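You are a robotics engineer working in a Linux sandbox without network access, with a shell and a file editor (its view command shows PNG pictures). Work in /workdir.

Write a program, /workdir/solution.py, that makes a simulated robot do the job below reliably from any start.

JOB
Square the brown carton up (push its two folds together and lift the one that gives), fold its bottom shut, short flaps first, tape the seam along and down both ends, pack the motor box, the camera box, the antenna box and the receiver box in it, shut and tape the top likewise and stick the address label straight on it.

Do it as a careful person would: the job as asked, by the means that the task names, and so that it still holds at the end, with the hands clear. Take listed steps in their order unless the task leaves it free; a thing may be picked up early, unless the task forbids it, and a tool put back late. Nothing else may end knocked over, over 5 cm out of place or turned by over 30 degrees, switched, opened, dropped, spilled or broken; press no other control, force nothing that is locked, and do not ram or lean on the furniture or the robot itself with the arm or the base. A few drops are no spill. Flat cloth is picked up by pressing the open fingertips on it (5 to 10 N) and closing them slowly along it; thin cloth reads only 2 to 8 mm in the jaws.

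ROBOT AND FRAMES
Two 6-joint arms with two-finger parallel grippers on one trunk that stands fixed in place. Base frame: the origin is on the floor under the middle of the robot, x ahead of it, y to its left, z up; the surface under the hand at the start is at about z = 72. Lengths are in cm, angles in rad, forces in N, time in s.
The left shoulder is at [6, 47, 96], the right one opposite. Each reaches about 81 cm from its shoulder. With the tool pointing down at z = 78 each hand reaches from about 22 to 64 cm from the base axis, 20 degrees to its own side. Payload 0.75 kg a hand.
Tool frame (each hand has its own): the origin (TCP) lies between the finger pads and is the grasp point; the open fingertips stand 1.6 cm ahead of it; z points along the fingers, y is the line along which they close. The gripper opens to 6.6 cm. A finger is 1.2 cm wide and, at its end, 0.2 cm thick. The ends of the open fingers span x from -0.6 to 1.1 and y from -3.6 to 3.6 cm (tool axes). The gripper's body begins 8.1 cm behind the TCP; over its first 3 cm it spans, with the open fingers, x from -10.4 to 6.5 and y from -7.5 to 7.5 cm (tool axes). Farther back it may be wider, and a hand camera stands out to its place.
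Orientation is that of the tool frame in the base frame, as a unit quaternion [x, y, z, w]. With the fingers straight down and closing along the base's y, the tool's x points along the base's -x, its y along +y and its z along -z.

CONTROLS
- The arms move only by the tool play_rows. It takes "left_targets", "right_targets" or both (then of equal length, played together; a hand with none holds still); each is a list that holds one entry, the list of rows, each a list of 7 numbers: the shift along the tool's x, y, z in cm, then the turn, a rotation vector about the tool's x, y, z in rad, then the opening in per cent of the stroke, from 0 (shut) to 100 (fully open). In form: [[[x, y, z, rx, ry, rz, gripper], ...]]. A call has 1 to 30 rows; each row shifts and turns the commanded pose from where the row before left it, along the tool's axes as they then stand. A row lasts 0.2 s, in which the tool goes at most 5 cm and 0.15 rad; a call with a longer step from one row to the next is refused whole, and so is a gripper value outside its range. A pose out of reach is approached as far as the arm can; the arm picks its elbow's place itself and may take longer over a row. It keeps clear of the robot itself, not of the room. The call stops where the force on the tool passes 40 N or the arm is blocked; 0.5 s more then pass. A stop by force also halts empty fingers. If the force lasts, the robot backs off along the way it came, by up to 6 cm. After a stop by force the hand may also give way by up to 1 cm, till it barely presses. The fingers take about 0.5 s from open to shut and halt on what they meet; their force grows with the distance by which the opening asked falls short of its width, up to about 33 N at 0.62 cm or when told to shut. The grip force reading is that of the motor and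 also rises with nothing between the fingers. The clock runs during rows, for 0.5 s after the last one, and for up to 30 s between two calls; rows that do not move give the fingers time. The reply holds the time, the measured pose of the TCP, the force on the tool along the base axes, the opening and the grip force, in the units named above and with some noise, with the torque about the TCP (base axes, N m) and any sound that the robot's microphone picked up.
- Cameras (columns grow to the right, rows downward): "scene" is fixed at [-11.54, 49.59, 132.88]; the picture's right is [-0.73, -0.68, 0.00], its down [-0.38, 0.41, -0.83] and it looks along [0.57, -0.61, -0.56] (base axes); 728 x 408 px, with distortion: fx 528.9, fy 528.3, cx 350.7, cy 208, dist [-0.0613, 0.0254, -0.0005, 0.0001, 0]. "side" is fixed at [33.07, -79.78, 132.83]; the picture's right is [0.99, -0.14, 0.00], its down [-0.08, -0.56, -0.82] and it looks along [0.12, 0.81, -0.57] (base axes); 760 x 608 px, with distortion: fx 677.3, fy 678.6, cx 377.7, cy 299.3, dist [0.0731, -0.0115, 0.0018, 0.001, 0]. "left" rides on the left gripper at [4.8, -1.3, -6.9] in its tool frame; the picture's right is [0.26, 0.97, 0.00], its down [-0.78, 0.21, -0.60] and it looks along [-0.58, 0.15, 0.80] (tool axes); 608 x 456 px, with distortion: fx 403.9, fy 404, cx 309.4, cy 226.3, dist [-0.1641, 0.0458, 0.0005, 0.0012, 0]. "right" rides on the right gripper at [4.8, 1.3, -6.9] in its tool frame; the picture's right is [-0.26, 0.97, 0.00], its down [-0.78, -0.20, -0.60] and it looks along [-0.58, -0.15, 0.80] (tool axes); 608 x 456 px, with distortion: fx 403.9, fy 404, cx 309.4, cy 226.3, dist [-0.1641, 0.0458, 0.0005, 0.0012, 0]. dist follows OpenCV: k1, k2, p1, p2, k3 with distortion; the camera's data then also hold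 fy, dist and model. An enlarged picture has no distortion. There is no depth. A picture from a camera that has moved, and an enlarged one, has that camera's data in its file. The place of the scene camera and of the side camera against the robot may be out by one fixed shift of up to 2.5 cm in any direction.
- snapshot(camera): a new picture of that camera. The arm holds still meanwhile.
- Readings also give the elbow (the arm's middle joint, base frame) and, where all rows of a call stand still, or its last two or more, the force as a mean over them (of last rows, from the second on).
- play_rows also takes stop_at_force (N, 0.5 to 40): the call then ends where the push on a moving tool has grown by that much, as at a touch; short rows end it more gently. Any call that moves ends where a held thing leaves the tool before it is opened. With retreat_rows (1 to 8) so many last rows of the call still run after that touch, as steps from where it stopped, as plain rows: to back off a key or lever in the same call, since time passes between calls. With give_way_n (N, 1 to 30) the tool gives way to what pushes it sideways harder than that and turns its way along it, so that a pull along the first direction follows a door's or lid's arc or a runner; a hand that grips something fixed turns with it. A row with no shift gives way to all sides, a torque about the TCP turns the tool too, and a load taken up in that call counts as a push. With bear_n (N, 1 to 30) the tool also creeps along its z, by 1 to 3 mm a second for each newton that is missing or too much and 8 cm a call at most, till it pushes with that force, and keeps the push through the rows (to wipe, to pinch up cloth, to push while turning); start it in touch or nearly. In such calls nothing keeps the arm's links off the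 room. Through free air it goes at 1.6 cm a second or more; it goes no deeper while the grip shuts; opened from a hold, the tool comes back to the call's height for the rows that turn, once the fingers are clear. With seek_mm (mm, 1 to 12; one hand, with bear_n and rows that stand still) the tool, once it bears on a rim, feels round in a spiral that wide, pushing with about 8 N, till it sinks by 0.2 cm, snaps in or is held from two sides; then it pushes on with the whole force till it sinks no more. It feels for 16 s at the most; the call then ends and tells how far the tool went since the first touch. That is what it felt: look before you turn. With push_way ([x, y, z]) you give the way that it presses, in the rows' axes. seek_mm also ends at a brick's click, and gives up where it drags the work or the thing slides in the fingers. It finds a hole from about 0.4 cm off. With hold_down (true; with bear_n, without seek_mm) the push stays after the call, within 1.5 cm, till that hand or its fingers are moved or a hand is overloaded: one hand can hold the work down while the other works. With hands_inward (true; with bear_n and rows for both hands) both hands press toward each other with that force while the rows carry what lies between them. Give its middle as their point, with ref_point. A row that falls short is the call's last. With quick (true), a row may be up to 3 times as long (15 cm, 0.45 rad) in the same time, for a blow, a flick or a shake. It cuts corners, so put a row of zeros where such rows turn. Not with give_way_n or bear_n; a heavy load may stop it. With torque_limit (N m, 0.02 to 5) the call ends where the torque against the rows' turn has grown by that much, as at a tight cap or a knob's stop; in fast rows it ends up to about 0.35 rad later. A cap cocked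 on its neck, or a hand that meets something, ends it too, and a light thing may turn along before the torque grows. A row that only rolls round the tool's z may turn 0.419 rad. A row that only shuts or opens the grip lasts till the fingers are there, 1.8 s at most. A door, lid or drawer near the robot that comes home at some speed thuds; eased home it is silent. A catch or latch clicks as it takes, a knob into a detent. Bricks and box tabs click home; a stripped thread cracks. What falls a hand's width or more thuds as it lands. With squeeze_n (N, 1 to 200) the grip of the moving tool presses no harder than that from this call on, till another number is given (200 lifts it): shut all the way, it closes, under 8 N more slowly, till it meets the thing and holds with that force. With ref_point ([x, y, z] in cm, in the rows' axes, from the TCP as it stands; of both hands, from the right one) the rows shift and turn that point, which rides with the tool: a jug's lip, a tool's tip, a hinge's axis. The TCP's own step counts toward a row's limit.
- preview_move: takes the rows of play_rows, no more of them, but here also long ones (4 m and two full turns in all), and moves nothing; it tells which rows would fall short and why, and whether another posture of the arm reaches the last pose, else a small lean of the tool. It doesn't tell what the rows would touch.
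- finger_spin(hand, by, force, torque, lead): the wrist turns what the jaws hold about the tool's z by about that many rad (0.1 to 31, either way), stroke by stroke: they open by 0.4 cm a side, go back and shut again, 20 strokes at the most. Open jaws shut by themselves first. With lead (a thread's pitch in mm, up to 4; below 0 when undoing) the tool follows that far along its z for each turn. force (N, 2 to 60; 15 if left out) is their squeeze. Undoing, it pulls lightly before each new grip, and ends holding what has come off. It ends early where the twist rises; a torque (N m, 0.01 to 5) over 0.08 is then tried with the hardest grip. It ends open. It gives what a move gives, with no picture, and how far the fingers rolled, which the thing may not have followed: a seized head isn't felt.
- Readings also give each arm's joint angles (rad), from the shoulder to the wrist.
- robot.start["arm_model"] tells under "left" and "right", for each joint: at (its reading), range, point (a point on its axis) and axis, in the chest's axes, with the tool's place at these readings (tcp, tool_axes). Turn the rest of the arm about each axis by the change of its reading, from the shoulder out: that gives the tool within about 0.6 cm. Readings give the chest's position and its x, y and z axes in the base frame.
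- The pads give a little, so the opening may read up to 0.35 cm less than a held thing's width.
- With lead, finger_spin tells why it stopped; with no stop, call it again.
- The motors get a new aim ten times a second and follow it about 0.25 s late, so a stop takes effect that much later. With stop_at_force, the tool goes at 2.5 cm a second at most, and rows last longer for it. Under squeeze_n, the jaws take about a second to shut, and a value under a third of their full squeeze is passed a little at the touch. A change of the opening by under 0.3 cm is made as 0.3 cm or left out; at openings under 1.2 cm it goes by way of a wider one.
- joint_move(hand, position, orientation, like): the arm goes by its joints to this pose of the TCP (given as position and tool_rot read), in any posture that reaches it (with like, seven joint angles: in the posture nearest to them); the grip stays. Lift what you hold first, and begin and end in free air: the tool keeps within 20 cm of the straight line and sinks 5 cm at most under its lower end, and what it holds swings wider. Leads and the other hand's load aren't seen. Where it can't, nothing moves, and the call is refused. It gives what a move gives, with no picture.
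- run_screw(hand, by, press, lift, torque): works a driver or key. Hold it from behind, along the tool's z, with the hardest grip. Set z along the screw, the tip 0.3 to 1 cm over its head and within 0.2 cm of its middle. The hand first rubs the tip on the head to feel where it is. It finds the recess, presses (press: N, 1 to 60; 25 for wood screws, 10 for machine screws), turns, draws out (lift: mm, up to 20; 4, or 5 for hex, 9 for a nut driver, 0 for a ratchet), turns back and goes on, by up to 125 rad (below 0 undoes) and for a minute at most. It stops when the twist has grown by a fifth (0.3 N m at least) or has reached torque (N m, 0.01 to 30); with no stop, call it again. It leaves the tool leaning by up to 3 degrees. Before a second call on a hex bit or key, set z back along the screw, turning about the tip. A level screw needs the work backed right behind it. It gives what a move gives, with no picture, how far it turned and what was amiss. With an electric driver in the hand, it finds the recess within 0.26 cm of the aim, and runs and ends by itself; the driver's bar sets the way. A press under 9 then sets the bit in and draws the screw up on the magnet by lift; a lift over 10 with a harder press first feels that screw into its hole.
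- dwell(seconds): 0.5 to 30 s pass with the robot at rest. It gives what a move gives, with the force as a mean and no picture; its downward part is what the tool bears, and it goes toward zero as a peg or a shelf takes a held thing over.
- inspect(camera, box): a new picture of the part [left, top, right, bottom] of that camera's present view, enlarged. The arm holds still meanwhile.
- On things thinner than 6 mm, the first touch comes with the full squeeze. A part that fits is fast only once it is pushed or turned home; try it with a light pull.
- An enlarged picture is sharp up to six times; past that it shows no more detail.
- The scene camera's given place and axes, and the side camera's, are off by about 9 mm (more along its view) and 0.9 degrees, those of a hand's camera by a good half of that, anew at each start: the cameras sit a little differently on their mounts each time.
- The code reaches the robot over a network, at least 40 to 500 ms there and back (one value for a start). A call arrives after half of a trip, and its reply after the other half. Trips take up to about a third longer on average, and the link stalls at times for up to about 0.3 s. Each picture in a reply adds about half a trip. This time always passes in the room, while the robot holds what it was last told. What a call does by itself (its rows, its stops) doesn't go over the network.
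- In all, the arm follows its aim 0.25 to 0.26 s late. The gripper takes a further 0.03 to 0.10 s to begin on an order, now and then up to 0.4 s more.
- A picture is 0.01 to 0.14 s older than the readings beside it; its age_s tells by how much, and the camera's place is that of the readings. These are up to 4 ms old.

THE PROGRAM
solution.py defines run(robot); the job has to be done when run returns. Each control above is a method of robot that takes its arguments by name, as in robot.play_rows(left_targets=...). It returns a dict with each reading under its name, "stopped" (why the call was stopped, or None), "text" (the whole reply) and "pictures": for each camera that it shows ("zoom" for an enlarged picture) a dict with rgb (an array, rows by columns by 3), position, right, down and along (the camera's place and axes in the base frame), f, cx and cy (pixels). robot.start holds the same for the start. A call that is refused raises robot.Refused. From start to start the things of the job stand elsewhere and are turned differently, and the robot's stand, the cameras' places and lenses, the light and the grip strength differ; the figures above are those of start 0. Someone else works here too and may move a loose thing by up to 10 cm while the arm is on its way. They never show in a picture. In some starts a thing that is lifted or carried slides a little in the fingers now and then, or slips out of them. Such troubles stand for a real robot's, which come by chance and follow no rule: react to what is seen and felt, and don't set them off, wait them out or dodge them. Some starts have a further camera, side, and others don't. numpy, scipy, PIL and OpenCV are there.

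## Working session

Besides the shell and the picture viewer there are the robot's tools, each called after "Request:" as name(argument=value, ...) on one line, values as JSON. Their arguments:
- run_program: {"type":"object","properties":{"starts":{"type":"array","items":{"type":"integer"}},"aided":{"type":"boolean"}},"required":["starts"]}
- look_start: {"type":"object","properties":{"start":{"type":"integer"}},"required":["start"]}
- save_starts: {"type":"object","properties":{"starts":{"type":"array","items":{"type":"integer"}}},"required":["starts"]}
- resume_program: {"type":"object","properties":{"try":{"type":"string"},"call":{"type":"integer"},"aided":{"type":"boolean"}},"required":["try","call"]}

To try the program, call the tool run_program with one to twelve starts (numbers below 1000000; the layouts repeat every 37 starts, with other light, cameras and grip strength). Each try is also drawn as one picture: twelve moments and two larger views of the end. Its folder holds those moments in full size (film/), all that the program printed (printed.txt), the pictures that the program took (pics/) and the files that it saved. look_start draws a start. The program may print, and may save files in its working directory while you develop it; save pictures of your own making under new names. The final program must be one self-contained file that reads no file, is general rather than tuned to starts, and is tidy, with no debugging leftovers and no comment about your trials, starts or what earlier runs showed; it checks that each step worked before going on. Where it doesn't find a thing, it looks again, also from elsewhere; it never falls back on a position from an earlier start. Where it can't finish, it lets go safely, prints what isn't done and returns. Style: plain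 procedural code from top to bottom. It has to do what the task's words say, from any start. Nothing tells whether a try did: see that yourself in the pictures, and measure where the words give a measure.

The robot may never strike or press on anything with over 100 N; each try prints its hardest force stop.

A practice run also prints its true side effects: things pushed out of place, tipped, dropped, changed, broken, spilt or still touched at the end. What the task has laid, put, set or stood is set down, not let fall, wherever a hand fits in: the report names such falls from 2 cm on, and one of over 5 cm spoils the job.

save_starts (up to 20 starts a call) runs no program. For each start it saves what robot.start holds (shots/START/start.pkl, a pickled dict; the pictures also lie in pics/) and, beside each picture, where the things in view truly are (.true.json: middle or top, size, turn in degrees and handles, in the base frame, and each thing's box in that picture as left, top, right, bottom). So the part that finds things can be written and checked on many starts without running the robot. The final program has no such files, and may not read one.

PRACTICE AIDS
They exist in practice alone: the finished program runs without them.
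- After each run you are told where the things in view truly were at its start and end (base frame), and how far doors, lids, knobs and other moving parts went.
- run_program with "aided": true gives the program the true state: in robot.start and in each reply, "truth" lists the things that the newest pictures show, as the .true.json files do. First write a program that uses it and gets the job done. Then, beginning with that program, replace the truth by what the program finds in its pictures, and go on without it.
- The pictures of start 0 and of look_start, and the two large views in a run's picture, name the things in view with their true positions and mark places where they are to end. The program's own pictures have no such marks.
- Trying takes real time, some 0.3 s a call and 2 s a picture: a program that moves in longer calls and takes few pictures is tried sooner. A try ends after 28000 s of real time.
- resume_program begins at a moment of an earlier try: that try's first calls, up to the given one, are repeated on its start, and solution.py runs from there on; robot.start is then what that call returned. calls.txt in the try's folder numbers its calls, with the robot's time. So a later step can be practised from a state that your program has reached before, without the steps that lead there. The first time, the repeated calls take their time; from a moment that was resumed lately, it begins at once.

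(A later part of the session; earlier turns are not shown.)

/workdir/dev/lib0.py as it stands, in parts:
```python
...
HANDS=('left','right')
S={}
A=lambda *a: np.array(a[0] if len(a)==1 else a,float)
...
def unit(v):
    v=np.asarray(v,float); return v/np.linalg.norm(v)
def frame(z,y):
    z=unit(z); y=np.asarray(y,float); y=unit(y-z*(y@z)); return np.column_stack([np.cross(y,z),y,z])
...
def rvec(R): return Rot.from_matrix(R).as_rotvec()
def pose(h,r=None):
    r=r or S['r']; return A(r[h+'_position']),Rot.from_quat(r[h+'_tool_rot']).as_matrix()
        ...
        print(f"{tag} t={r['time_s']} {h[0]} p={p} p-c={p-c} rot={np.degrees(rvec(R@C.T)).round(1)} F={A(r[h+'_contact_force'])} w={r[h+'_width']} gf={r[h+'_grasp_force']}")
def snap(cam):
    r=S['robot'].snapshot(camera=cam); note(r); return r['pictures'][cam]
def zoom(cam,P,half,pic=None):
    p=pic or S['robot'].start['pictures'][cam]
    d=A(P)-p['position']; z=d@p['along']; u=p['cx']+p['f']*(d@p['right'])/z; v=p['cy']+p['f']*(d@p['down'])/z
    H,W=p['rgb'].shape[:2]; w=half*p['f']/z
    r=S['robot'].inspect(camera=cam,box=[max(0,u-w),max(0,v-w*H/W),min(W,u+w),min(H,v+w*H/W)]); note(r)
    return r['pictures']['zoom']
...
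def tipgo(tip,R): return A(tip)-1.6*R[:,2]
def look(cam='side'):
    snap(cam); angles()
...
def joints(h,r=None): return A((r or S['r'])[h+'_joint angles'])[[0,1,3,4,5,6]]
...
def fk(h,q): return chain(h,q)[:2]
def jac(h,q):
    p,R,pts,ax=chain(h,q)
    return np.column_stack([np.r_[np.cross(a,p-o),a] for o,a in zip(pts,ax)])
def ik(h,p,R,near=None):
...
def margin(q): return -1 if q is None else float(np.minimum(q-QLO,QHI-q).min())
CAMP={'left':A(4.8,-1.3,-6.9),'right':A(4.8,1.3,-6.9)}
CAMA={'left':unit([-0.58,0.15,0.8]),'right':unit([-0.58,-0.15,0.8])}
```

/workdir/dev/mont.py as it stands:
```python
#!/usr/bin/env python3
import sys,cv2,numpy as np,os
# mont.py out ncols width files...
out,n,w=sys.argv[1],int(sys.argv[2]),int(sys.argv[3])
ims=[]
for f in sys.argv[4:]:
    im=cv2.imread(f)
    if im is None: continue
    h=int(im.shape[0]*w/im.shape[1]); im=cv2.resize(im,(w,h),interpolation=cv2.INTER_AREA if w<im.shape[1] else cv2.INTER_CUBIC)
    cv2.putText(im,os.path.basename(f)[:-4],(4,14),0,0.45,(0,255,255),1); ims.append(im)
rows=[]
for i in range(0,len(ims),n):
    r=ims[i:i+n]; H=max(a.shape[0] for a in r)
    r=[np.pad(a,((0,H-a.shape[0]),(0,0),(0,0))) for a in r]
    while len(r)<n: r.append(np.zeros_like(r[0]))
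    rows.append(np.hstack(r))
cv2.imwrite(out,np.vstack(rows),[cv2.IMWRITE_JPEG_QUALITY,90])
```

```bash
cd /workdir; head -14 runs/008_start18/printed.txt
```

```text
a l [34.75 20.31 90.01] e [ 0. -5.  7. -3.  9. -1.] tau [-0.11  0.52  3.62  0.12  2.44  0.09]
a r [ 34.95 -19.83  89.76] e [ 0. 12. -9.  7.  7.  0.] tau [-0.28  0.2  -3.58  0.01 -2.25  0.05]
up l [34.97 20.17 97.  ] e [-1. 20.  7. -5.  1.  0.] tau [-0.31  2.36  1.4  -0.04 -0.42  0.04]
up r [ 34.69 -20.13  97.24] e [-1.  8. 15.  7. -6. -1.] tau [ 0.31  2.32  1.77  0.26 -0.18  0.05]
hold both l [34.98 20.16 97.18] e [-1. 18.  5. -5.  1.  0.] tau [-0.15  1.76 -0.   -0.14 -0.79  0.  ]
hold both r [ 34.76 -20.09  97.41] e [-1.  6. 12.  7. -4. -1.] tau [-0.09  2.45  1.63  0.08 -0.39  0.04]
hold both l [35.02 20.16 97.25] e [-1. 17.  3. -5.  1.  0.] tau [-0.01  1.47 -0.43 -0.09 -0.99 -0.02]
hold both r [ 34.79 -20.07  97.49] e [-1.  6. 10.  7. -3. -1.] tau [-0.12  2.17  1.25  0.07 -0.49  0.05]
hold left l [35.03 20.15 97.28] e [-1. 17.  3. -5.  1.  0.] tau [-0.11  1.4  -0.24 -0.16 -0.84 -0.04]
hold left r [ 34.81 -20.06  97.53] e [-1.  6.  8.  7. -3. -1.] tau [ 0.33  1.71  0.96  0.22 -0.41  0.02]
hold right l [35.04 20.13 97.3 ] e [-1. 17.  1. -5.  1.  0.] tau [ 0.03  1.25 -0.47 -0.09 -0.93 -0.01]
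hold right r [ 34.83 -20.05  97.57] e [-1.  4.  8.  7. -3. -1.] tau [ 0.34  1.47  0.64  0.27 -0.52  0.04]
dwell l [35.07 20.09 97.39] e [-1. 15.  1. -5.  1.  0.] tau [-0.1   1.23 -0.7  -0.1  -1.07 -0.01]
dwell r [ 34.83 -20.05  97.62] e [-1.  4.  7.  5. -3. -1.] tau [-0.05  1.43  0.48  0.09 -0.56  0.07]
```

```bash
cd /workdir; python3 - <<'E'
s=open('dev/lib0.py').read()
a=s.index('def pose('); b=s.index('def snap(')
new='''FRIC=A(0.001,0.0115,0.0095,0.004,0.0065,0.002)
KP=A(43,265,227,10.4,37,10.4)*1.3
def read_pose(h,r=None):
    r=r or S['r']; return A(r[h+'_position']),Rot.from_quat(r[h+'_tool_rot']).as_matrix()
def read_q(h,r=None):
    q=joints(h,r); p,R=read_pose(h,r); P,Q=fk(h,q); J=jac(h,q); J=J*A(1,1,1,20,20,20)[:,None]
    e=np.r_[p-P,20*rvec(R@Q.T)]
    return q+np.linalg.solve(J.T@J+4*np.eye(6),J.T@e)
def pose(h,r=None): return fk(h,read_q(h,r)+S['off'][h])
def init(robot,off=None):
    S['robot']=robot; S['r']=robot.start; S['T']={}
    S['off']=off or {h:np.zeros(6) for h in HANDS}
    S['bias']={h:np.zeros(6) for h in HANDS}; S['dir']={h:np.zeros(6) for h in HANDS}
    S['sent']={}; S['q']={}; S['cmd']={}
    for h in HANDS: anchor(h)
    S['g']={h:min(100,robot.start[h+'_width']/6.6*100) for h in HANDS}
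    note(robot.start)
def anchor(h):
    S['sent'][h]=read_pose(h); S['q'][h]=read_q(h)+S['off'][h]; S['cmd'][h]=fk(h,S['q'][h]); S['dir'][h]=np.zeros(6)
def note(r):
    for t in r.get('truth') or []: S['T'][t['name']]=t
def interp(a,b,v=3,w=0.12,n=None):
    (p0,R0,g0),(p1,R1,g1)=a,b
    rv=rvec(R0.T@R1)
    n=n or int(max(np.linalg.norm(p1-p0)/v,np.linalg.norm(rv)/w))+1
    return [(p0+(p1-p0)*k/n,R0@Rot.from_rotvec(rv*k/n).as_matrix(),g1) for k in range(1,n+1)]
def steps(a,b,v,w): return len(interp(a,b,v,w))
class Unreachable(Exception): pass
def play(paths,learn=False,**opt):
    n=max(len(p) for p in paths.values()); Q={}
    for h,path in paths.items():
        q=S['q'][h]; Q[h]=[]
        for p,R,g in path+[path[-1]]*(n-len(path)):
            q=ik(h,p,R,q)
            if margin(q)<0: raise Unreachable(f'{h} {p} {R[:,2]} {q}')
            Q[h].append((q,g))
    return play_q(Q,learn,**opt)
def play_q(Q,learn=False,**opt):
    n=max(len(x) for x in Q.values()); q0=dict(S['q'])
    for i in range(0,n,30):
        kw={}; m=min(30,n-i)
        for h in (Q if opt else HANDS):
            part=Q[h][i:i+30] if h in Q else [(S['q'][h],S['g'][h])]*m
            if h not in Q:
                if not S['dir'][h].any(): continue
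                S['dir'][h]=np.zeros(6)
            rows=[]
            for q,g in part:
                S['dir'][h]=np.clip(S['dir'][h]+(q-S['q'][h])/0.002,-1,1); S['q'][h]=q
                p,R=fk(h,q-S['off'][h]+S['bias'][h]+FRIC*S['dir'][h]); p0,R0=S['sent'][h]
                rows.append([float(x) for x in list(R0.T@(p-p0))+list(rvec(R0.T@R))+[g]]); S['sent'][h]=(p,R)
            S['cmd'][h]=fk(h,q); S['g'][h]=g; kw[h+'_targets']=[rows]
        r=S['r']=S['robot'].play_rows(**kw,**opt)
        if r['stopped']:
            print('  stopped:',r['stopped'])
            for h in HANDS:
                if h+'_targets' in kw: anchor(h)
            return r
    if learn:
        for h in Q:
            moved=np.abs(S['dir'][h])>0.9
            S['bias'][h]=np.clip(S['bias'][h]+0.6*moved*(S['q'][h]-read_q(h)-S['off'][h]),-0.05,0.05)
    return r
def lag(h): return S['q'][h]-read_q(h)-S['off'][h]
def settle(*hs,tol=0.15,n=3):
    for k in range(n):
        todo=[h for h in hs if np.linalg.norm(pose(h)[0]-S['cmd'][h][0])>tol or np.abs(lag(h)).max()>0.015]
        if not todo: return
        Q={}
        for h in todo:
            e=lag(h); d=S['dir'][h]
            S['bias'][h]=S['bias'][h]+np.where((e*d>0)|(FRIC<0.005),0.8*e,0.4*e)
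            S['dir'][h]=np.where(np.abs(e)>0.0015,np.sign(e),0.0); Q[h]=[(S['q'][h],S['g'][h])]
        play_q(Q)
def move(ways,v=3,w=0.11,**opt):
    "ways: hand -> list of (p,R,g) waypoints (None keeps); equal lengths are synchronised"
    cur={h:(*S['cmd'][h],S['g'][h]) for h in ways}; paths={h:[] for h in ways}
    for k in range(max(len(x) for x in ways.values())):
        nxt={}
        for h in ways:
            t=ways[h][min(k,len(ways[h])-1)]
            nxt[h]=tuple(c if x is None else (A(x) if j==0 else x) for j,(c,x) in enumerate(zip(cur[h],t)))
        n=max(steps(cur[h],nxt[h],v,w) for h in ways)
        for h in ways: paths[h]+=interp(cur[h],nxt[h],n=n)
        cur=nxt
    return play(paths,**opt)
def jmove(goals,**opt):
    Q={}; tq={}
    for h,(p,R,g) in goals.items():
        tq[h]=ik(h,p,R)
        if margin(tq[h])<0: raise Unreachable(f'{h} {p} {R[:,2]} {tq[h]}')
    n=2
    while True:
        Q={h:[(S['q'][h]+(tq[h]-S['q'][h])*k/n,S['g'][h] if goals[h][2] is None else goals[h][2]) for k in range(n+1)] for h in goals}
        F=[[fk(h,q) for q,g in Q[h]] for h in goals]
        worst=max(max(np.linalg.norm(a[0]-b[0])/3.5,np.linalg.norm(rvec(a[1].T@b[1]))/0.11) for f in F for a,b in zip(f,f[1:]))
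        if worst<=1: return play_q({h:Q[h][1:] for h in Q},**opt)
        n=int(n*worst)+1
def go(h,p=None,R=None,g=None,**opt): return move({h:[(p,R,g)]},**opt)
def shift(h,d,**opt): return go(h,S['cmd'][h][0]+A(d),**opt)
def hold(h,g=None,n=3,**opt):
    return play({h:[(*S['cmd'][h],S['g'][h] if g is None else g)]*n},**opt)
def wrench(h):
    J=jac(h,S['q'][h]); J[:3]/=100
    return -np.linalg.lstsq(J[:3].T/KP[:,None]/(FRIC[:,None]+0.002),lag(h)/(FRIC+0.002),rcond=None)[0]
def show(tag,*hs):
    r=S['r']
    for h in hs or HANDS:
        p,R=pose(h); c,C=S['cmd'][h]
        print(f"{tag} t={r['time_s']} {h[0]} p={p.round(1)} p-c={p-c} lag={(lag(h)*1000).round().astype(int)} F={A(r[h+'_contact_force']).round()} Fe={wrench(h).round(1)} w={r[h+'_width']}")
'''
open('dev/lib1.py','w').write(s[:a]+new+s[b:]+'''
OFF18={'left':np.radians([0.3,0,0.15,-0.88,-1.52,-1.3]),'right':np.radians([0,0.22,-0.56,-0.22,0.06,-1.08])}
''')
E
cat > dev/e2.py <<'E'
def run(robot):
    init(robot,OFF18)
    c=S['T']['brown carton']; a=np.radians(c['yaw']); u=A(np.cos(a),np.sin(a),0); v=np.cross(Z,u); o=A(c['centre']); o[2]=72
    t=np.radians(40)
    RL=frame(u*np.sin(t)-Z*np.cos(t),-u)
    t=np.radians(25)
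    RR=frame(-u*np.sin(t)-Z*np.cos(t),-v)
    L=o-12.5*u; Rr=o+28*u
    move({'left':[(tipgo(L+10*Z,RL),RL,0),(tipgo(L+1*Z,RL),RL,0)],'right':[(tipgo(Rr+10*Z,RR),RR,80),(tipgo(Rr+1*Z,RR),RR,80)]},learn=True); show('pre')
    settle(*HANDS); show('settled')
    for k in range(4):
        move({h:[(S['cmd'][h][0]-0.3*Z,None,None)] for h in HANDS}); show('dn')
    move({'left':[(S['cmd']['left'][0]+1.3*u,None,None)],'right':[(S['cmd']['right'][0]-1.3*u,None,None)]},v=0.5); show('in')
    for k in range(3):
        shift('right',-0.6*u); show('push'); look()
    p0=S['cmd']['right'][0]
    last=0
    for th in (10,25,45,65,80,90,100):
        way=[(p0+15*(np.cos(x)-1)*u+15*np.sin(x)*Z,None,None) for x in np.radians(np.linspace(last,th,5)[1:])]
        move({'right':way},v=1); last=th; show('th%d'%th); look()
    go('right',S['cmd']['right'][0]+10*u); look()
    robot.dwell(seconds=3); look()
E
dev/b dev/lib1.py dev/e2.py
```

```text
00:14:01
```

Request:
run_program(starts=[18], aided=true)

```text
start 18: the program ran to its end; ended at 41 s after 33 calls; force stops 1, the hardest at 40 N; side effects: none; picture: runs/009_start18/film.png
truly, at the start (base frame, cm): brown carton middle [41.5, -1.5, 72.2], turned -90.0 degrees; motor box middle [36.5, 33.3, 74.0], turned 87.0 degrees; brown carton inside top [37.0, -1.5, 79.8], turned -90.0 degrees; camera box middle [29.5, 20.0, 73.8], turned -96.0 degrees; antenna box middle [44.6, 27.9, 73.4], turned 112.0 degrees; receiver box middle [38.5, 18.8, 73.2], turned -4.0 degrees; address label middle [51.8, 27.0, 79.5], turned -90.0 degrees; brown carton left bottom flap middle [33.0, 2.0, 72.8], turned to 0.0 degrees (shut 90.0, open 0.0); label feeder middle [55.6, 27.0, 75.7], turned -90.0 degrees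; brown carton front bottom flap middle [32.6, -1.5, 72.2], turned to 0.0 degrees (shut 90.0, open 0.0); brown carton left wall middle [41.5, 2.0, 72.8], turned to 2.0 degrees (shut 90.0, open 0.0); brown carton back bottom flap middle [32.6, -16.5, 73.1], turned to 0.0 degrees (shut 90.0, open 0.0); brown carton back wall middle [41.5, -16.5, 73.1], turned to 178.0 degrees (shut 90.0, open 0.0); brown carton left top flap middle [50.0, 2.0, 72.8], turned to 0.0 degrees (shut 90.0, open 0.0); brown carton front top flap middle [50.4, -1.5, 72.2], turned to 0.0 degrees (shut 90.0, open 0.0); brown carton back top flap middle [50.4, -16.5, 73.1], turned to 0.0 degrees (shut 90.0, open 0.0)
truly, at the end (base frame, cm): brown carton middle [41.5, -1.5, 72.2], turned -90.0 degrees; motor box middle [36.5, 33.3, 74.0], turned 87.0 degrees; brown carton inside top [37.0, -1.5, 79.8], turned -90.0 degrees; camera box middle [29.5, 20.0, 73.8], turned -96.0 degrees; antenna box middle [44.6, 27.9, 73.4], turned 112.0 degrees; receiver box middle [38.5, 18.8, 73.2], turned -4.0 degrees; address label middle [51.8, 27.0, 79.5], turned -90.0 degrees; brown carton left wall middle [41.5, 2.0, 72.8], turned to 2.0 degrees (shut 90.0, open 0.0); brown carton left top flap middle [50.0, 2.0, 72.8], turned to 0.0 degrees (shut 90.0, open 0.0); brown carton left bottom flap middle [33.0, 2.0, 72.8], turned to 0.0 degrees (shut 90.0, open 0.0); brown carton front top flap middle [50.4, -1.5, 72.2], turned to 0.0 degrees (shut 90.0, open 0.0); brown carton front bottom flap middle [32.6, -1.5, 72.2], turned to 0.0 degrees (shut 90.0, open 0.0); brown carton back wall middle [41.5, -16.5, 73.1], turned to 178.0 degrees (shut 90.0, open 0.0); brown carton back bottom flap middle [32.6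, -16.5, 73.1], turned to 0.0 degrees (shut 90.0, open 0.0); brown carton back top flap middle [50.4, -16.5, 73.1], turned to 0.0 degrees (shut 90.0, open 0.0); label feeder middle [55.6, 27.0, 75.7], turned -90.0 degrees
truly, parts that move: brown carton left bottom flap turns from 90 (shut) to 0 (open) degrees: 0 at the start, 0 to 0 on the way, 0 at the end; brown carton front bottom flap turns from 90 (shut) to 0 (open) degrees: 0 at the start, 0 to 0 on the way, 0 at the end; brown carton left wall turns from 90 (shut) to 0 (open) degrees: 2 at the start, 2 to 2 on the way, 2 at the end; brown carton back bottom flap turns from 90 (shut) to 0 (open) degrees: 0 at the start, 0 to 0 on the way, 0 at the end; brown carton back wall turns from 90 (shut) to 0 (open) degrees: 178 at the start, 178 to 178 on the way, 178 at the end; brown carton left top flap turns from 90 (shut) to 0 (open) degrees: 0 at the start, 0 to 0 on the way, 0 at the end; brown carton front top flap turns from 90 (shut) to 0 (open) degrees: 0 at the start, 0 to 0 on the way, 0 at the end; brown carton back top flap turns from 90 (shut) to 0 (open) degrees: 0 at the start, 0 to 0 on the way, 0 at the end
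0 Bb=0 Bt=0 BW=178 Fb=0 Ft=0 Lb=0 Lt=0 LW=2
th10 t=19.4 l p=[41.9 11.3 73.4] p-c=[0.11 0.25 0.01] lag=[ 6  1 -3  0 -2  1] F=[ 3. -3. -1.] Fe=[-0.4  1.4  1.8] w=0.0
th10 t=19.4 r p=[ 41.4 -28.8  76.2] p-c=[-0.18 -0.61 -0.32] lag=[ 9 -4 -3 25 -3 -3] F=[ 7.  2. -9.] Fe=[-1.6 -2.3 -0.9] w=5.3
   carton [41.5, -1.5, 72.2] -90.0 0 Bb=0 Bt=0 BW=178 Fb=0 Ft=0 Lb=0 Lt=0 LW=2
th25 t=21.6 l p=[42.  11.4 73.4] p-c=[ 0.12  0.29 -0.  ] lag=[ 8  1 -2  4 -5  0] F=[ 4. -2. -2.] Fe=[-1.2  2.4  3. ] w=0.0
th25 t=21.6 r p=[ 41.5 -27.6  80.1] p-c=[-0.03 -0.65 -0.21] lag=[ 9 -2  0 29 -5 -9] F=[-1. -1. -8.] Fe=[-1.8 -2.5 -1. ] w=5.3
   carton [41.5, -1.5, 72.2] -90.0 0 Bb=0 Bt=0 BW=178 Fb=0 Ft=0 Lb=0 Lt=0 LW=2
th45 t=24.5 l p=[41.9 11.4 73.4] p-c=[ 0.11  0.31 -0.  ] lag=[ 7  2 -4  0 -2  3] F=[ 3. -2. -2.] Fe=[-0.5  1.6  2.3] w=0.0
th45 t=24.5 r p=[ 41.6 -24.7  84.3] p-c=[ 0.03 -0.68 -0.27] lag=[ 9 -1 -3 26 -2 -3] F=[-0. -0. -8.] Fe=[-0.7 -1.8 -1.8] w=5.3
   carton [41.5, -1.5, 72.2] -90.0 0 Bb=0 Bt=0 BW=178 Fb=0 Ft=0 Lb=0 Lt=0 LW=2
th65 t=27.4 l p=[41.9 11.4 73.4] p-c=[ 0.11  0.32 -0.  ] lag=[ 7  2 -5  0 -2  4] F=[ 2. -2. -1.] Fe=[-0.5  1.6  2.3] w=0.0
th65 t=27.4 r p=[ 41.6 -20.4  87.2] p-c=[ 0.08 -0.68 -0.31] lag=[ 6  1 -7 27  2 -3] F=[-8. -3. -1.] Fe=[ 0.7 -0.5 -4.4] w=5.3
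   carton [41.5, -1.5, 72.2] -90.0 0 Bb=0 Bt=0 BW=178 Fb=0 Ft=0 Lb=0 Lt=0 LW=2
th80 t=29.5 l p=[41.9 11.4 73.4] p-c=[ 0.1   0.33 -0.  ] lag=[ 7  2 -5 -1 -2  4] F=[ 2. -1. -1.] Fe=[-0.4  1.6  2.4] w=0.0
th80 t=29.5 r p=[ 41.7 -16.8  88.3] p-c=[ 0.16 -0.77 -0.42] lag=[ 8  0 -9 26  4 -3] F=[-9. -6.  0.] Fe=[ 1.3 -0.1 -4.7] w=5.3
   carton [41.5, -1.5, 72.2] -90.0 0 Bb=0 Bt=0 BW=178 Fb=0 Ft=0 Lb=0 Lt=0 LW=2
th90 t=31.6 l p=[41.9 11.4 73.4] p-c=[ 0.1   0.34 -0.  ] lag=[ 8  2 -6 -1 -2  4] F=[ 2. -2. -0.] Fe=[-0.5  1.7  2.5] w=0.0
th90 t=31.6 r p=[ 41.8 -14.2  88.6] p-c=[ 0.19 -0.78 -0.37] lag=[ 7  2 -9 29  3 -7] F=[-11.  -8.  -0.] Fe=[ 1.2 -0.  -5.4] w=5.3
   carton [41.5, -1.5, 72.2] -90.0 0 Bb=0 Bt=0 BW=178 Fb=0 Ft=0 Lb=0 Lt=0 LW=2
th100 t=33.7 l p=[41.9 11.4 73.4] p-c=[0.09 0.34 0.02] lag=[ 8  3 -6 -1 -2  4] F=[ 2. -1.  0.] Fe=[-0.5  1.7  2.5] w=0.0
th100 t=33.7 r p=[ 41.8 -11.5  88.3] p-c=[ 0.23 -0.74 -0.41] lag=[ 7  0 -8 28  2 -5] F=[-11.  -9.  -1.] Fe=[ 1.1  0.  -5.3] w=5.3
   carton [41.5, -1.5, 72.2] -90.0 0 Bb=0 Bt=0 BW=178 Fb=0 Ft=0 Lb=0 Lt=0 LW=2
   carton [41.5, -1.5, 72.2] -90.0 0 Bb=0 Bt=0 BW=178 Fb=0 Ft=0 Lb=0 Lt=0 LW=2
   carton [41.5, -1.5, 72.2] -90.0 0 Bb=0 Bt=0 BW=178 Fb=0 Ft=0 Lb=0 Lt=0 LW=2
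```

```bash
cd /workdir; R=runs/009_start18; head -24 $R/printed.txt | grep -v carton; dev/mont.py v/a.jpg 2 700 $(ls $R/pics/*side.png | sed -n '2p;5p')
```

```text
pre t=4.5 l p=[41.7 12.2 74. ] p-c=[ 0.17  0.14 -0.25] lag=[ 2 -6  4  5  5 -6] F=[-8.  5.  7.] Fe=[ 0.8 -0.4 -2.3] w=0.0
pre t=4.5 r p=[ 41.5 -29.9  74.4] p-c=[-0.04  0.27 -0.05] lag=[ -4  -3   0 -15   0   5] F=[-8. -4.  5.] Fe=[1.  1.1 1.1] w=5.3
settled t=7.6 l p=[41.6 11.9 74.3] p-c=[ 0.11 -0.12  0.05] lag=[-1 -1  4 -1  2  0] F=[-4.  3. -2.] Fe=[ 0.4 -0.6 -0.9] w=0.0
settled t=7.6 r p=[ 41.5 -30.1  74.5] p-c=[0.04 0.03 0.02] lag=[ 0 -1  2  0 -2 10] F=[ 5.  1. -2.] Fe=[-0.4 -0.2  0.9] w=5.3
dn t=8.6 l p=[41.8 11.9 74.3] p-c=[ 0.27 -0.18  0.41] lag=[-1  7  5  3  3 -4] F=[-8.  6.  7.] Fe=[ 0.1 -0.3 -1. ] w=0.0
dn t=8.6 r p=[ 41.5 -30.2  74.2] p-c=[ 0.04 -0.    0.03] lag=[0 1 0 0 1 5] F=[-4. -2.  6.] Fe=[ 0.2  0.1 -0.4] w=5.3
dn t=9.6 l p=[41.8 11.9 74.1] p-c=[ 0.26 -0.16  0.44] lag=[-1  8  2 -3  4  1] F=[-6.  5.  6.] Fe=[ 0.7 -0.9 -1. ] w=0.0
dn t=9.6 r p=[ 41.5 -30.2  73.9] p-c=[-0.   -0.03  0.1 ] lag=[ 2  2 -1 -2 -3  3] F=[-11.  -4.  10.] Fe=[-0.6 -0.6  2.6] w=5.23
dn t=10.7 l p=[41.7 11.9 73.7] p-c=[ 0.22 -0.16  0.4 ] lag=[-1  7  3  3  2 -2] F=[-8.  5.  6.] Fe=[-0.  -0.2 -0.8] w=0.0
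dn t=10.7 r p=[ 41.6 -30.2  73.9] p-c=[ 0.07 -0.04  0.38] lag=[ 4 10 -1  3 -8 -1] F=[-12.  -5.  17.] Fe=[-2.1 -1.6  5.2] w=5.11
dn t=11.7 l p=[41.7 11.9 73.5] p-c=[ 0.21 -0.16  0.43] lag=[-1  8  3  5  2 -3] F=[-7.  5.  6.] Fe=[-0.2 -0.  -0.7] w=0.0
dn t=11.7 r p=[ 41.6 -30.2  73.9] p-c=[ 0.09 -0.04  0.67] lag=[  5  17  -2   7 -15  -5] F=[-18.  -8.  24.] Fe=[-3.8 -2.6  8.5] w=5.1
  stopped: stopped in row 3 (right hand): the force on the tool passed its limit at 40 N (the readings are from after the stop); the commanded pose is now the measured one
in t=13.2 l p=[41.8 11.1 73.4] p-c=[0. 0. 0.] lag=[0 0 0 0 0 0] F=[ 5. -4. -3.] Fe=[-0.  0.  0.] w=0.0
in t=13.2 r p=[ 41.6 -30.2  73.9] p-c=[0. 0. 0.] lag=[0 0 0 0 0 0] F=[ 1. -0.  4.] Fe=[ 0.  0. -0.] w=5.13
push t=14.4 l p=[41.9 11.1 73.4] p-c=[ 0.02  0.05 -0.01] lag=[ 1  0  0  0 -1  1] F=[ 4. -5. -3.] Fe=[-0.1  0.3  0.4] w=0.0
push t=14.4 r p=[ 41.6 -30.2  73.9] p-c=[ 0.03 -0.59  0.  ] lag=[13  3 -2 18 -3 -3] F=[-18.  -7.  16.] Fe=[-1.8 -2.8  2.4] w=5.1
push t=15.8 l p=[42.  11.3 73.4] p-c=[ 0.16  0.23 -0.01] lag=[ 6  1 -2 -1  0  3] F=[ 5. -3. -2.] Fe=[0.  0.9 1.1] w=0.0
push t=15.8 r p=[ 41.6 -30.2  73.9] p-c=[ 0.08 -1.19 -0.02] lag=[28  4 -7 21 -6 -2] F=[-16.  -9.  18.] Fe=[-2.4 -5.6  7.6] w=5.04
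push t=17.3 l p=[42.  11.3 73.4] p-c=[ 0.14  0.24 -0.01] lag=[ 6  1 -3 -2  0  4] F=[ 3. -4. -3.] Fe=[0.1 0.8 1.1] w=0.0
push t=17.3 r p=[ 41.7 -30.1  73.9] p-c=[ 0.16 -1.69  0.01] lag=[ 41   7 -10  25  -8 -19] F=[-22. -14.  22.] Fe=[-3.1 -8.  12.1] w=4.97
```

View /workdir/v/a.jpg

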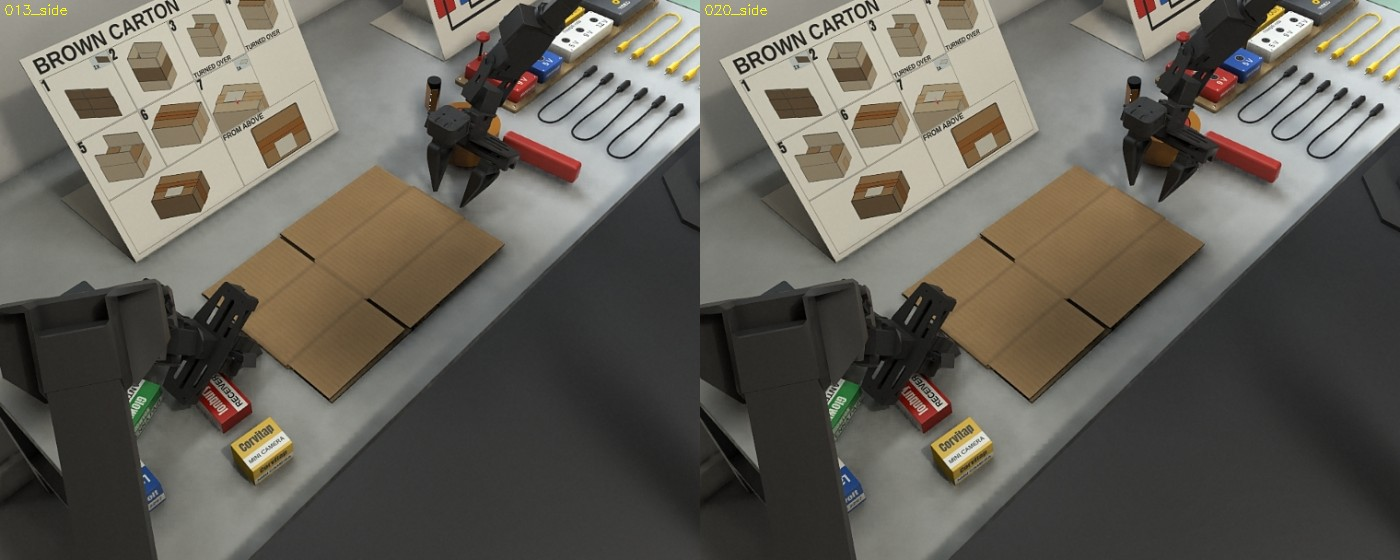

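```bash
cd /workdir; python3 - <<'E'
s=open('dev/lib1.py').read()
s=s.replace("S['bias']={h:np.zeros(6) for h in HANDS};","S['log']=[]; S['fric']={h:FRIC.copy() for h in HANDS}; S['bias']={h:np.zeros(6) for h in HANDS};")
s=s.replace("+FRIC*S['dir'][h]","+S['fric'][h]*S['dir'][h]")
s=s.replace("""        if r['stopped']:
            print""","""        S['log'].append(dict(r={k:v for k,v in r.items() if k not in('pictures','text')},sent=dict(S['sent']),q=dict(S['q']),dir=dict(S['dir'])))
        if r['stopped']:
            print""")
s=s.replace("""            moved=np.abs(S['dir'][h])>0.9
            S['bias'][h]=np.clip(S['bias'][h]+0.6*moved*(S['q'][h]-read_q(h)-S['off'][h]),-0.05,0.05)
""","""            adapt(h,0.6)
""")
s=s.replace("def lag(h)","""def adapt(h,gain):
    d=S['dir'][h]; e=gain*lag(h)*(np.abs(d)>0.9)
    S['bias'][h]=np.clip(S['bias'][h]+0.65*e,-0.05,0.05); S['fric'][h]=np.clip(S['fric'][h]+0.35*e*d,0.4*FRIC,2*FRIC+0.006)
def lag(h)""")
s=s.replace("""            S['bias'][h]=S['bias'][h]+np.where((e*d>0)|(FRIC<0.005),0.8*e,0.4*e)
""","""            adapt(h,0.8)
""")
s+='''
def run(robot):
    try: main(robot)
    finally: pickle.dump(S['log'],open('log.pkl','wb'))
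'''
open('dev/lib1.py','w').write(s)
E
cat > dev/e2.py <<'E'
def main(robot):
    init(robot,OFF18)
    c=S['T']['brown carton']; a=np.radians(c['yaw']); u=A(np.cos(a),np.sin(a),0); v=np.cross(Z,u); o=A(c['centre']); o[2]=72
    t=np.radians(40)
    RL=frame(u*np.sin(t)-Z*np.cos(t),-u)
    t=np.radians(25)
    RR=frame(-u*np.sin(t)-Z*np.cos(t),-v)
    L=o-12.5*u; Rr=o+28*u
    move({'left':[(tipgo(L+10*Z,RL),RL,0),(tipgo(L+.3*Z,RL),RL,0)],'right':[(tipgo(Rr+10*Z,RR),RR,80),(tipgo(Rr+.7*Z,RR),RR,80)]},learn=True); show('pre')
    settle(*HANDS); show('settled')
    move({'left':[(S['cmd']['left'][0]+1.3*u,None,None)],'right':[(S['cmd']['right'][0]-1.3*u,None,None)]},v=0.5); show('in')
    for k in range(3):
        shift('right',-0.6*u); show('push'); look()
    p0=S['cmd']['right'][0]
    last=0
    for th in (10,25,45,65,80,90,100):
        way=[(p0+15*(np.cos(x)-1)*u+15*np.sin(x)*Z,None,None) for x in np.radians(np.linspace(last,th,5)[1:])]
        move({'right':way},v=1); last=th; show('th%d'%th,'right'); look()
    go('right',S['cmd']['right'][0]+10*u); look()
    robot.dwell(seconds=3); look()
E
dev/b dev/lib1.py dev/e2.py
```

```text
00:15:36
```

Request:
run_program(starts=[18], aided=true)

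```text
start 18: the program ran to its end; ended at 36 s after 29 calls; force stops 0; side effects: none; picture: runs/010_start18/film.png
truly, at the start (base frame, cm): brown carton middle [41.5, -1.5, 72.2], turned -90.0 degrees; motor box middle [36.5, 33.3, 74.0], turned 87.0 degrees; brown carton inside top [37.0, -1.5, 79.8], turned -90.0 degrees; camera box middle [29.5, 20.0, 73.8], turned -96.0 degrees; antenna box middle [44.6, 27.9, 73.4], turned 112.0 degrees; receiver box middle [38.5, 18.8, 73.2], turned -4.0 degrees; address label middle [51.8, 27.0, 79.5], turned -90.0 degrees; brown carton left bottom flap middle [33.0, 2.0, 72.8], turned to 0.0 degrees (shut 90.0, open 0.0); label feeder middle [55.6, 27.0, 75.7], turned -90.0 degrees; brown carton front bottom flap middle [32.6, -1.5, 72.2], turned to 0.0 degrees (shut 90.0, open 0.0); brown carton left wall middle [41.5, 2.0, 72.8], turned to 2.0 degrees (shut 90.0, open 0.0); brown carton back bottom flap middle [32.6, -16.5, 73.1], turned to 0.0 degrees (shut 90.0, open 0.0); brown carton back wall middle [41.5, -16.5, 73.1], turned to 178.0 degrees (shut 90.0, open 0.0); brown carton left top flap middle [50.0, 2.0, 72.8], turned to 0.0 degrees (shut 90.0, open 0.0); brown carton front top flap middle [50.4, -1.5, 72.2], turned to 0.0 degrees (shut 90.0, open 0.0); brown carton back top flap middle [50.4, -16.5, 73.1], turned to 0.0 degrees (shut 90.0, open 0.0)
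truly, at the end (base frame, cm): brown carton middle [40.8, -1.4, 72.2], turned -90.0 degrees; motor box middle [36.5, 33.3, 74.0], turned 87.0 degrees; brown carton inside top [36.3, -1.4, 79.8], turned -90.0 degrees; camera box middle [29.5, 20.0, 73.8], turned -96.0 degrees; antenna box middle [44.6, 27.9, 73.4], turned 112.0 degrees; receiver box middle [38.5, 18.8, 73.2], turned -4.0 degrees; address label middle [51.8, 27.0, 79.5], turned -90.0 degrees; brown carton left wall middle [40.8, 4.6, 78.0], turned to 47.2 degrees (shut 90.0, open 0.0); brown carton back wall middle [40.8, -11.6, 83.6], turned to 132.8 degrees (shut 90.0, open 0.0); brown carton left top flap middle [49.3, 4.6, 78.0], turned to 0.0 degrees (shut 90.0, open 0.0); brown carton right wall middle [40.8, -17.7, 77.7], turned to 47.2 degrees (shut 90.0, open 0.0); brown carton left bottom flap middle [32.3, 4.6, 78.0], turned to 0.0 degrees (shut 90.0, open 0.0); brown carton back top flap middle [49.6, -11.6, 83.6], turned to 0.0 degrees (shut 90.0, open 0.0); brown carton back bottom flap middle [31.9, -11.6, 83.6], turned to 0.0 degrees (shut 90.0, open 0.0); brown carton right top flap middle [49.3, -17.6, 77.7], turned to -0.0 degrees (shut 90.0, open 0.0); brown carton right bottom flap middle [32.3, -17.6, 77.7], turned to -0.0 degrees (shut 90.0, open 0.0)
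truly, parts that move: brown carton left bottom flap turns from 90 (shut) to 0 (open) degrees: 0 at the start, 0 to 0 on the way, 0 at the end; brown carton front bottom flap turns from 90 (shut) to 0 (open) degrees: 0 at the start, 0 to 0.1 on the way, 0.1 at the end; brown carton left wall turns from 90 (shut) to 0 (open) degrees: 2 at the start, 2 to 108 on the way, 47.2 at the end; brown carton back bottom flap turns from 90 (shut) to 0 (open) degrees: 0 at the start, 0 to 0 on the way, 0 at the end; brown carton back wall turns from 90 (shut) to 0 (open) degrees: 178 at the start, 72 to 178 on the way, 132.8 at the end; brown carton left top flap turns from 90 (shut) to 0 (open) degrees: 0 at the start, 0 to 0 on the way, 0 at the end; brown carton front top flap turns from 90 (shut) to 0 (open) degrees: 0 at the start, 0 to 0 on the way, 0 at the end; brown carton back top flap turns from 90 (shut) to 0 (open) degrees: 0 at the start, 0 to 0 on the way, 0 at the end
1 -3 -1  1] F=[-8. -4.  5.] Fe=[-0.3 -0.4  2.1] w=5.3
   carton [41.5, -1.3, 72.2] -90.0 0 Bb=0 Bt=0 BW=178 Fb=0 Ft=0 Lb=0 Lt=0 LW=2
push t=11.5 l p=[41.8 11.1 73.6] p-c=[0.3  0.33 0.03] lag=[ 7  3 -5 -7  7  5] F=[0. 2. 2.] Fe=[ 1.7 -0.6 -0.7] w=0.0
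push t=11.5 r p=[ 41.7 -28.   74.3] p-c=[ 0.2  -0.35  0.18] lag=[11  5 -2  0 -2  2] F=[-9. -6.  5.] Fe=[-0.4 -1.9  4.5] w=5.3
   carton [41.5, -1.1, 72.2] -91.0 0 Bb=0 Bt=0 BW=178 Fb=0 Ft=0 Lb=0 Lt=0 LW=2
push t=13.0 l p=[42.  11.3 73.5] p-c=[0.54 0.55 0.01] lag=[13  3 -6 -9  9  7] F=[0. 4. 2.] Fe=[ 2.2 -0.2 -0.3] w=0.0
push t=13.0 r p=[ 41.9 -27.8  74.3] p-c=[ 0.4  -0.71  0.16] lag=[20  5 -2  3  0  7] F=[-9. -8.  4.] Fe=[-0.2 -3.2  6.2] w=5.3
   carton [41.5, -0.8, 72.2] -91.0 0 Bb=0 Bt=0 BW=178 Fb=0 Ft=0 Lb=0 Lt=0 LW=2
th10 t=15.1 r p=[ 41.5 -27.7  76.6] p-c=[ 0.04 -0.8  -0.17] lag=[18 -2 -3 14 -6 -3] F=[  8.  -0. -10.] Fe=[-1.8 -3.9  5.6] w=5.3
   carton [41.5, -0.8, 72.9] -91.0 4 Bb=0 Bt=0 BW=178 Fb=0 Ft=0 Lb=0 Lt=0 LW=2
th25 t=17.2 r p=[ 41.9 -26.9  80.4] p-c=[ 0.43 -1.25 -0.08] lag=[32  1 -5  7 -3 14] F=[-1. -7. -7.] Fe=[-0.6 -5.3  9.6] w=5.3
   carton [41.4, -0.5, 74.0] -91.0 10 Bb=0 Bt=0 BW=178 Fb=0 Ft=0 Lb=0 Lt=0 LW=2
th45 t=20.1 r p=[ 42.5 -25.1  84.8] p-c=[ 1.   -2.42  0.05] lag=[57 10 -9 22 -5 16] F=[ -1. -12.  -6.] Fe=[-1.1 -9.7 15.4] w=5.3
   carton [41.4, 0.4, 74.8] -91.0 14 Bb=0 Bt=0 BW=171 Fb=-0 Ft=0 Lb=0 Lt=0 LW=9 Rb=-0
th65 t=23.0 r p=[ 41.7 -19.2  87.9] p-c=[ 0.23 -0.8   0.14] lag=[13 11 -9 18  1 -5] F=[-11.  -8.   1.] Fe=[ 0.1 -2.   0.5] w=5.3
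   carton [40.9, -0.8, 72.5] -91.0 1 Bb=0 Bt=0 BW=117.1 Fb=-0 Ft=-0 Lb=0 Lt=0 LW=62.9 Rb=-0
th80 t=25.2 r p=[ 41.7 -15.5  89. ] p-c=[ 0.21 -0.78  0.09] lag=[ 12  11 -12  14   0  -1] F=[-11.  -9.   0.] Fe=[ 0.1 -1.8  0.8] w=5.3
   carton [40.9, -0.9, 72.5] -91.0 1 Bb=0 Bt=0 BW=100.7 Fb=-0 Ft=-0 Lb=0 Lt=0 LW=79.3 Rb=-0
th90 t=27.2 r p=[ 42.  -13.   89.2] p-c=[ 0.47 -0.97  0.03] lag=[16  8 -7 21 -4 -8] F=[-12. -11.  -0.] Fe=[-0.4 -2.9  1.2] w=5.3
   carton [40.8, -1.0, 72.4] -91.0 0 Bb=0 Bt=0 BW=90.7 Fb=-0 Ft=-0 Lb=0 Lt=0 LW=89.3 Rb=-0 Rt=-0
th100 t=29.3 r p=[ 42.7 -11.3  88.9] p-c=[ 1.2  -1.88 -0.05] lag=[36  8 -9 29 -9  3] F=[-11. -16.   0.] Fe=[-0.9 -6.6  6.4] w=5.3
   carton [41.3, -3.9, 72.8] -91.0 1 Bb=0 Bt=0 BW=72 Fb=-0 Ft=-0 Lb=0 Lt=0 LW=108 Rb=-0 Rt=-0
   carton [40.8, -1.4, 72.2] -90.0 0 Bb=0 Bt=0 BW=132.8 Fb=0.1 Ft=0 Lb=0 Lt=0 LW=47.2 Rb=-0 Rt=-0
   carton [40.8, -1.4, 72.2] -90.0 0 Bb=0 Bt=0 BW=132.8 Fb=0.1 Ft=0 Lb=0 Lt=0 LW=47.2 Rb=-0 Rt=-0
```

```bash
cd /workdir; R=runs/010_start18; dev/mont.py v/a.jpg 3 560 $(ls $R/pics/*side.png | sed -n '6,11p'); cat > /tmp/k.py <<'E'
import sys; sys.path.insert(0,'/workdir/dev')
from lib1 import *
L=pickle.load(open(sys.argv[1]+'/log.pkl','rb'))
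for h in HANDS:
    E=[];T=[];T3=[]
    for l in L:
        q=read_q(h,l['r']); qc=ik(h,*l['sent'][h],q); J=jac(h,q); J[:3]/=100
        E.append(qc-q); T.append(-J.T@np.r_[l['r'][h+'_contact_force'],l['r'][h+'_wrist_torque']])
    E=A(E);T=A(T)
    for j in range(6):
        X=np.column_stack([E[:,j],np.ones(len(E))]); w=np.linalg.lstsq(X,T[:,j],rcond=None)[0]; print(h,j,w,np.std(T[:,j]-X@w).round(2),np.std(T[:,j]).round(2))
E
python3 /tmp/k.py $R
```

```text
left 0 [72.12 -0.11] 0.7 1.0
left 1 [122.36   0.61] 0.69 1.05
left 2 [236.82  -1.21] 0.53 1.3
left 3 [-0.34  0.22] 0.29 0.29
left 4 [140.73  -0.38] 0.71 0.9
left 5 [3.91 0.04] 0.07 0.07
right 0 [60.69  0.  ] 0.65 1.21
right 1 [52.13 -1.18] 0.66 0.95
right 2 [276.76   0.74] 1.17 2.68
right 3 [31.17  1.12] 0.45 0.53
right 4 [90.14 -0.56] 1.72 1.78
right 5 [ 1.43 -0.02] 0.06 0.06
```

View /workdir/v/a.jpg

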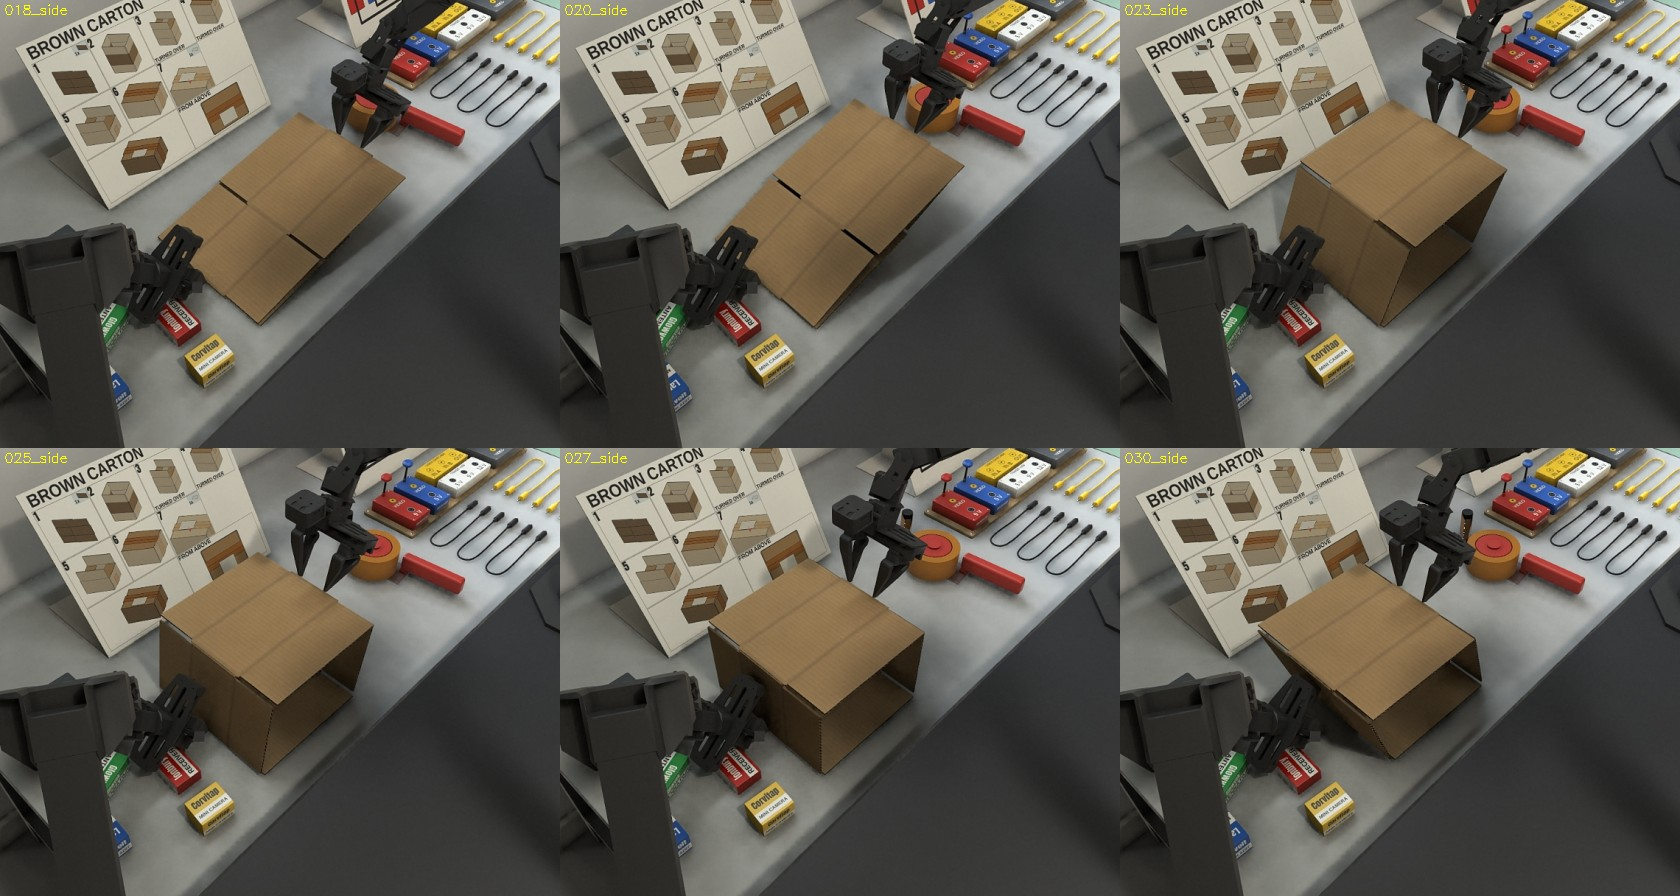

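```bash
cd /workdir; python3 - <<'E'
s=open('dev/lib1.py').read()
s=s.replace("""def run(robot):
    try: main(robot)""","""MOUNT18={'left':A(0.6,-0.58,-0.68,0.32,1.34,-1.86),'right':A(-0.55,-0.12,0.53,0.03,-0.3,0)}
OFF18={'left':np.radians([0.31,0.01,0.15,-0.88,-1.52,-2.71]),'right':np.radians([-0.01,0.22,-0.56,-0.22,0.06,-1.08])}
def camR(p): return np.column_stack([p['right'],p['down'],p['along']])
def true_pic(h,p,r=None,mount=None):
    m=(mount or MOUNT18)[h]; p0,R0=read_pose(h,r); p1,R1=pose(h,r); p=dict(p)
    p['position']=p1+R1@(R0.T@(p['position']-p0)+m[:3]); R=R1@R0.T@camR(p)@Rot.from_rotvec(np.radians(m[3:])).as_matrix()
    p['right'],p['down'],p['along']=R.T; return p
def proj(P,p):
    d=(A(P)-p['position'])@camR(p); x=d[...,:2]/np.maximum(d[...,2:],1e-3); k=p.get('dist')
    if k is not None:
        r2=np.minimum((x**2).sum(-1,keepdims=True),4); xy=x[...,:1]*x[...,1:]
        x=x*(1+k[0]*r2+k[1]*r2**2)+2*xy*[k[2],k[3]]+(r2+2*x**2)*[k[3],k[2]]
    return x*[p['f'],p.get('fy',p['f'])]+[p['cx'],p['cy']]
def ortho(p,o,ex,ey,w,h,s=20):
    i,j=np.meshgrid(np.arange(int(w*s))/s,np.arange(int(h*s))/s)
    q=proj(A(o)+i[...,None]*ex+j[...,None]*ey,p).astype('f4')
    return cv2.remap(p['rgb'],q[...,0],q[...,1],cv2.INTER_CUBIC)
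def checkpoint(name):
    S['r']=S['robot'].dwell(seconds=0.5)
    pickle.dump({k:v for k,v in S.items() if k not in('robot','log')},open(f'ck_{name}.pkl','wb')); print('CHECKPOINT',name,S['r']['time_s'])
def restore(robot,path):
    S.update(pickle.load(open('/workdir/runs/'+path,'rb'))); S['robot']=robot; S['log']=[]
def run(robot):
    try: main(robot)""")
open('dev/lib1.py','w').write(s)
E
cat > dev/e5.py <<'E'
def main(robot):
    init(robot,OFF18); out=[]
    g=A(43.9,-42.8,74.9)
    for tgt,al,d in (([44,-42.8,75],[0,0,-1],32),([56,-44,75],[0,0,-1],18),([34,-43,75],[0,0,-1],20),([56,-44,75],[0.3,-0.7,-1],18),([54,-44,75],[0.3,0.7,-1],20),([40,-44,75],[0.3,-0.7,-1],22)):
        C=frame(CAMA['right'],[0,1,0]); R=frame(al,[0,1,0])@C.T
        jmove({'right':(A(tgt)-unit(al)*d-R@CAMP['right'],R,100)},learn=True)
        out.append(true_pic('right',snap('right')))
    print(S['T']['red tape gun'])
    pickle.dump(out,open('gun.pkl','wb'))
    t=S['T']['red tape gun']; a=np.radians(t['yaw']); u=A(np.cos(a),np.sin(a),0)
    R=frame(-Z,np.cross(Z,u)); H=A(t['handles'][0])
    jmove({'right':(H+12*Z,R,100)},learn=True); go('right',H+2.5*u,learn=True); settle('right'); show('at','right')
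    checkpoint('gun')
    hold('right',0,5); show('shut','right'); print(S['r']['right_grasp_force'])
    for k in range(3):
        shift('right',3*Z,v=1); show('lift','right'); snap('right'); print(S['T']['red tape gun'])
    zoom('side',[44,-43,82],20)
    robot.dwell(seconds=5); snap('right'); print(S['T']['red tape gun'])
E
dev/b dev/lib1.py dev/e5.py
```

```text
00:18:11
```

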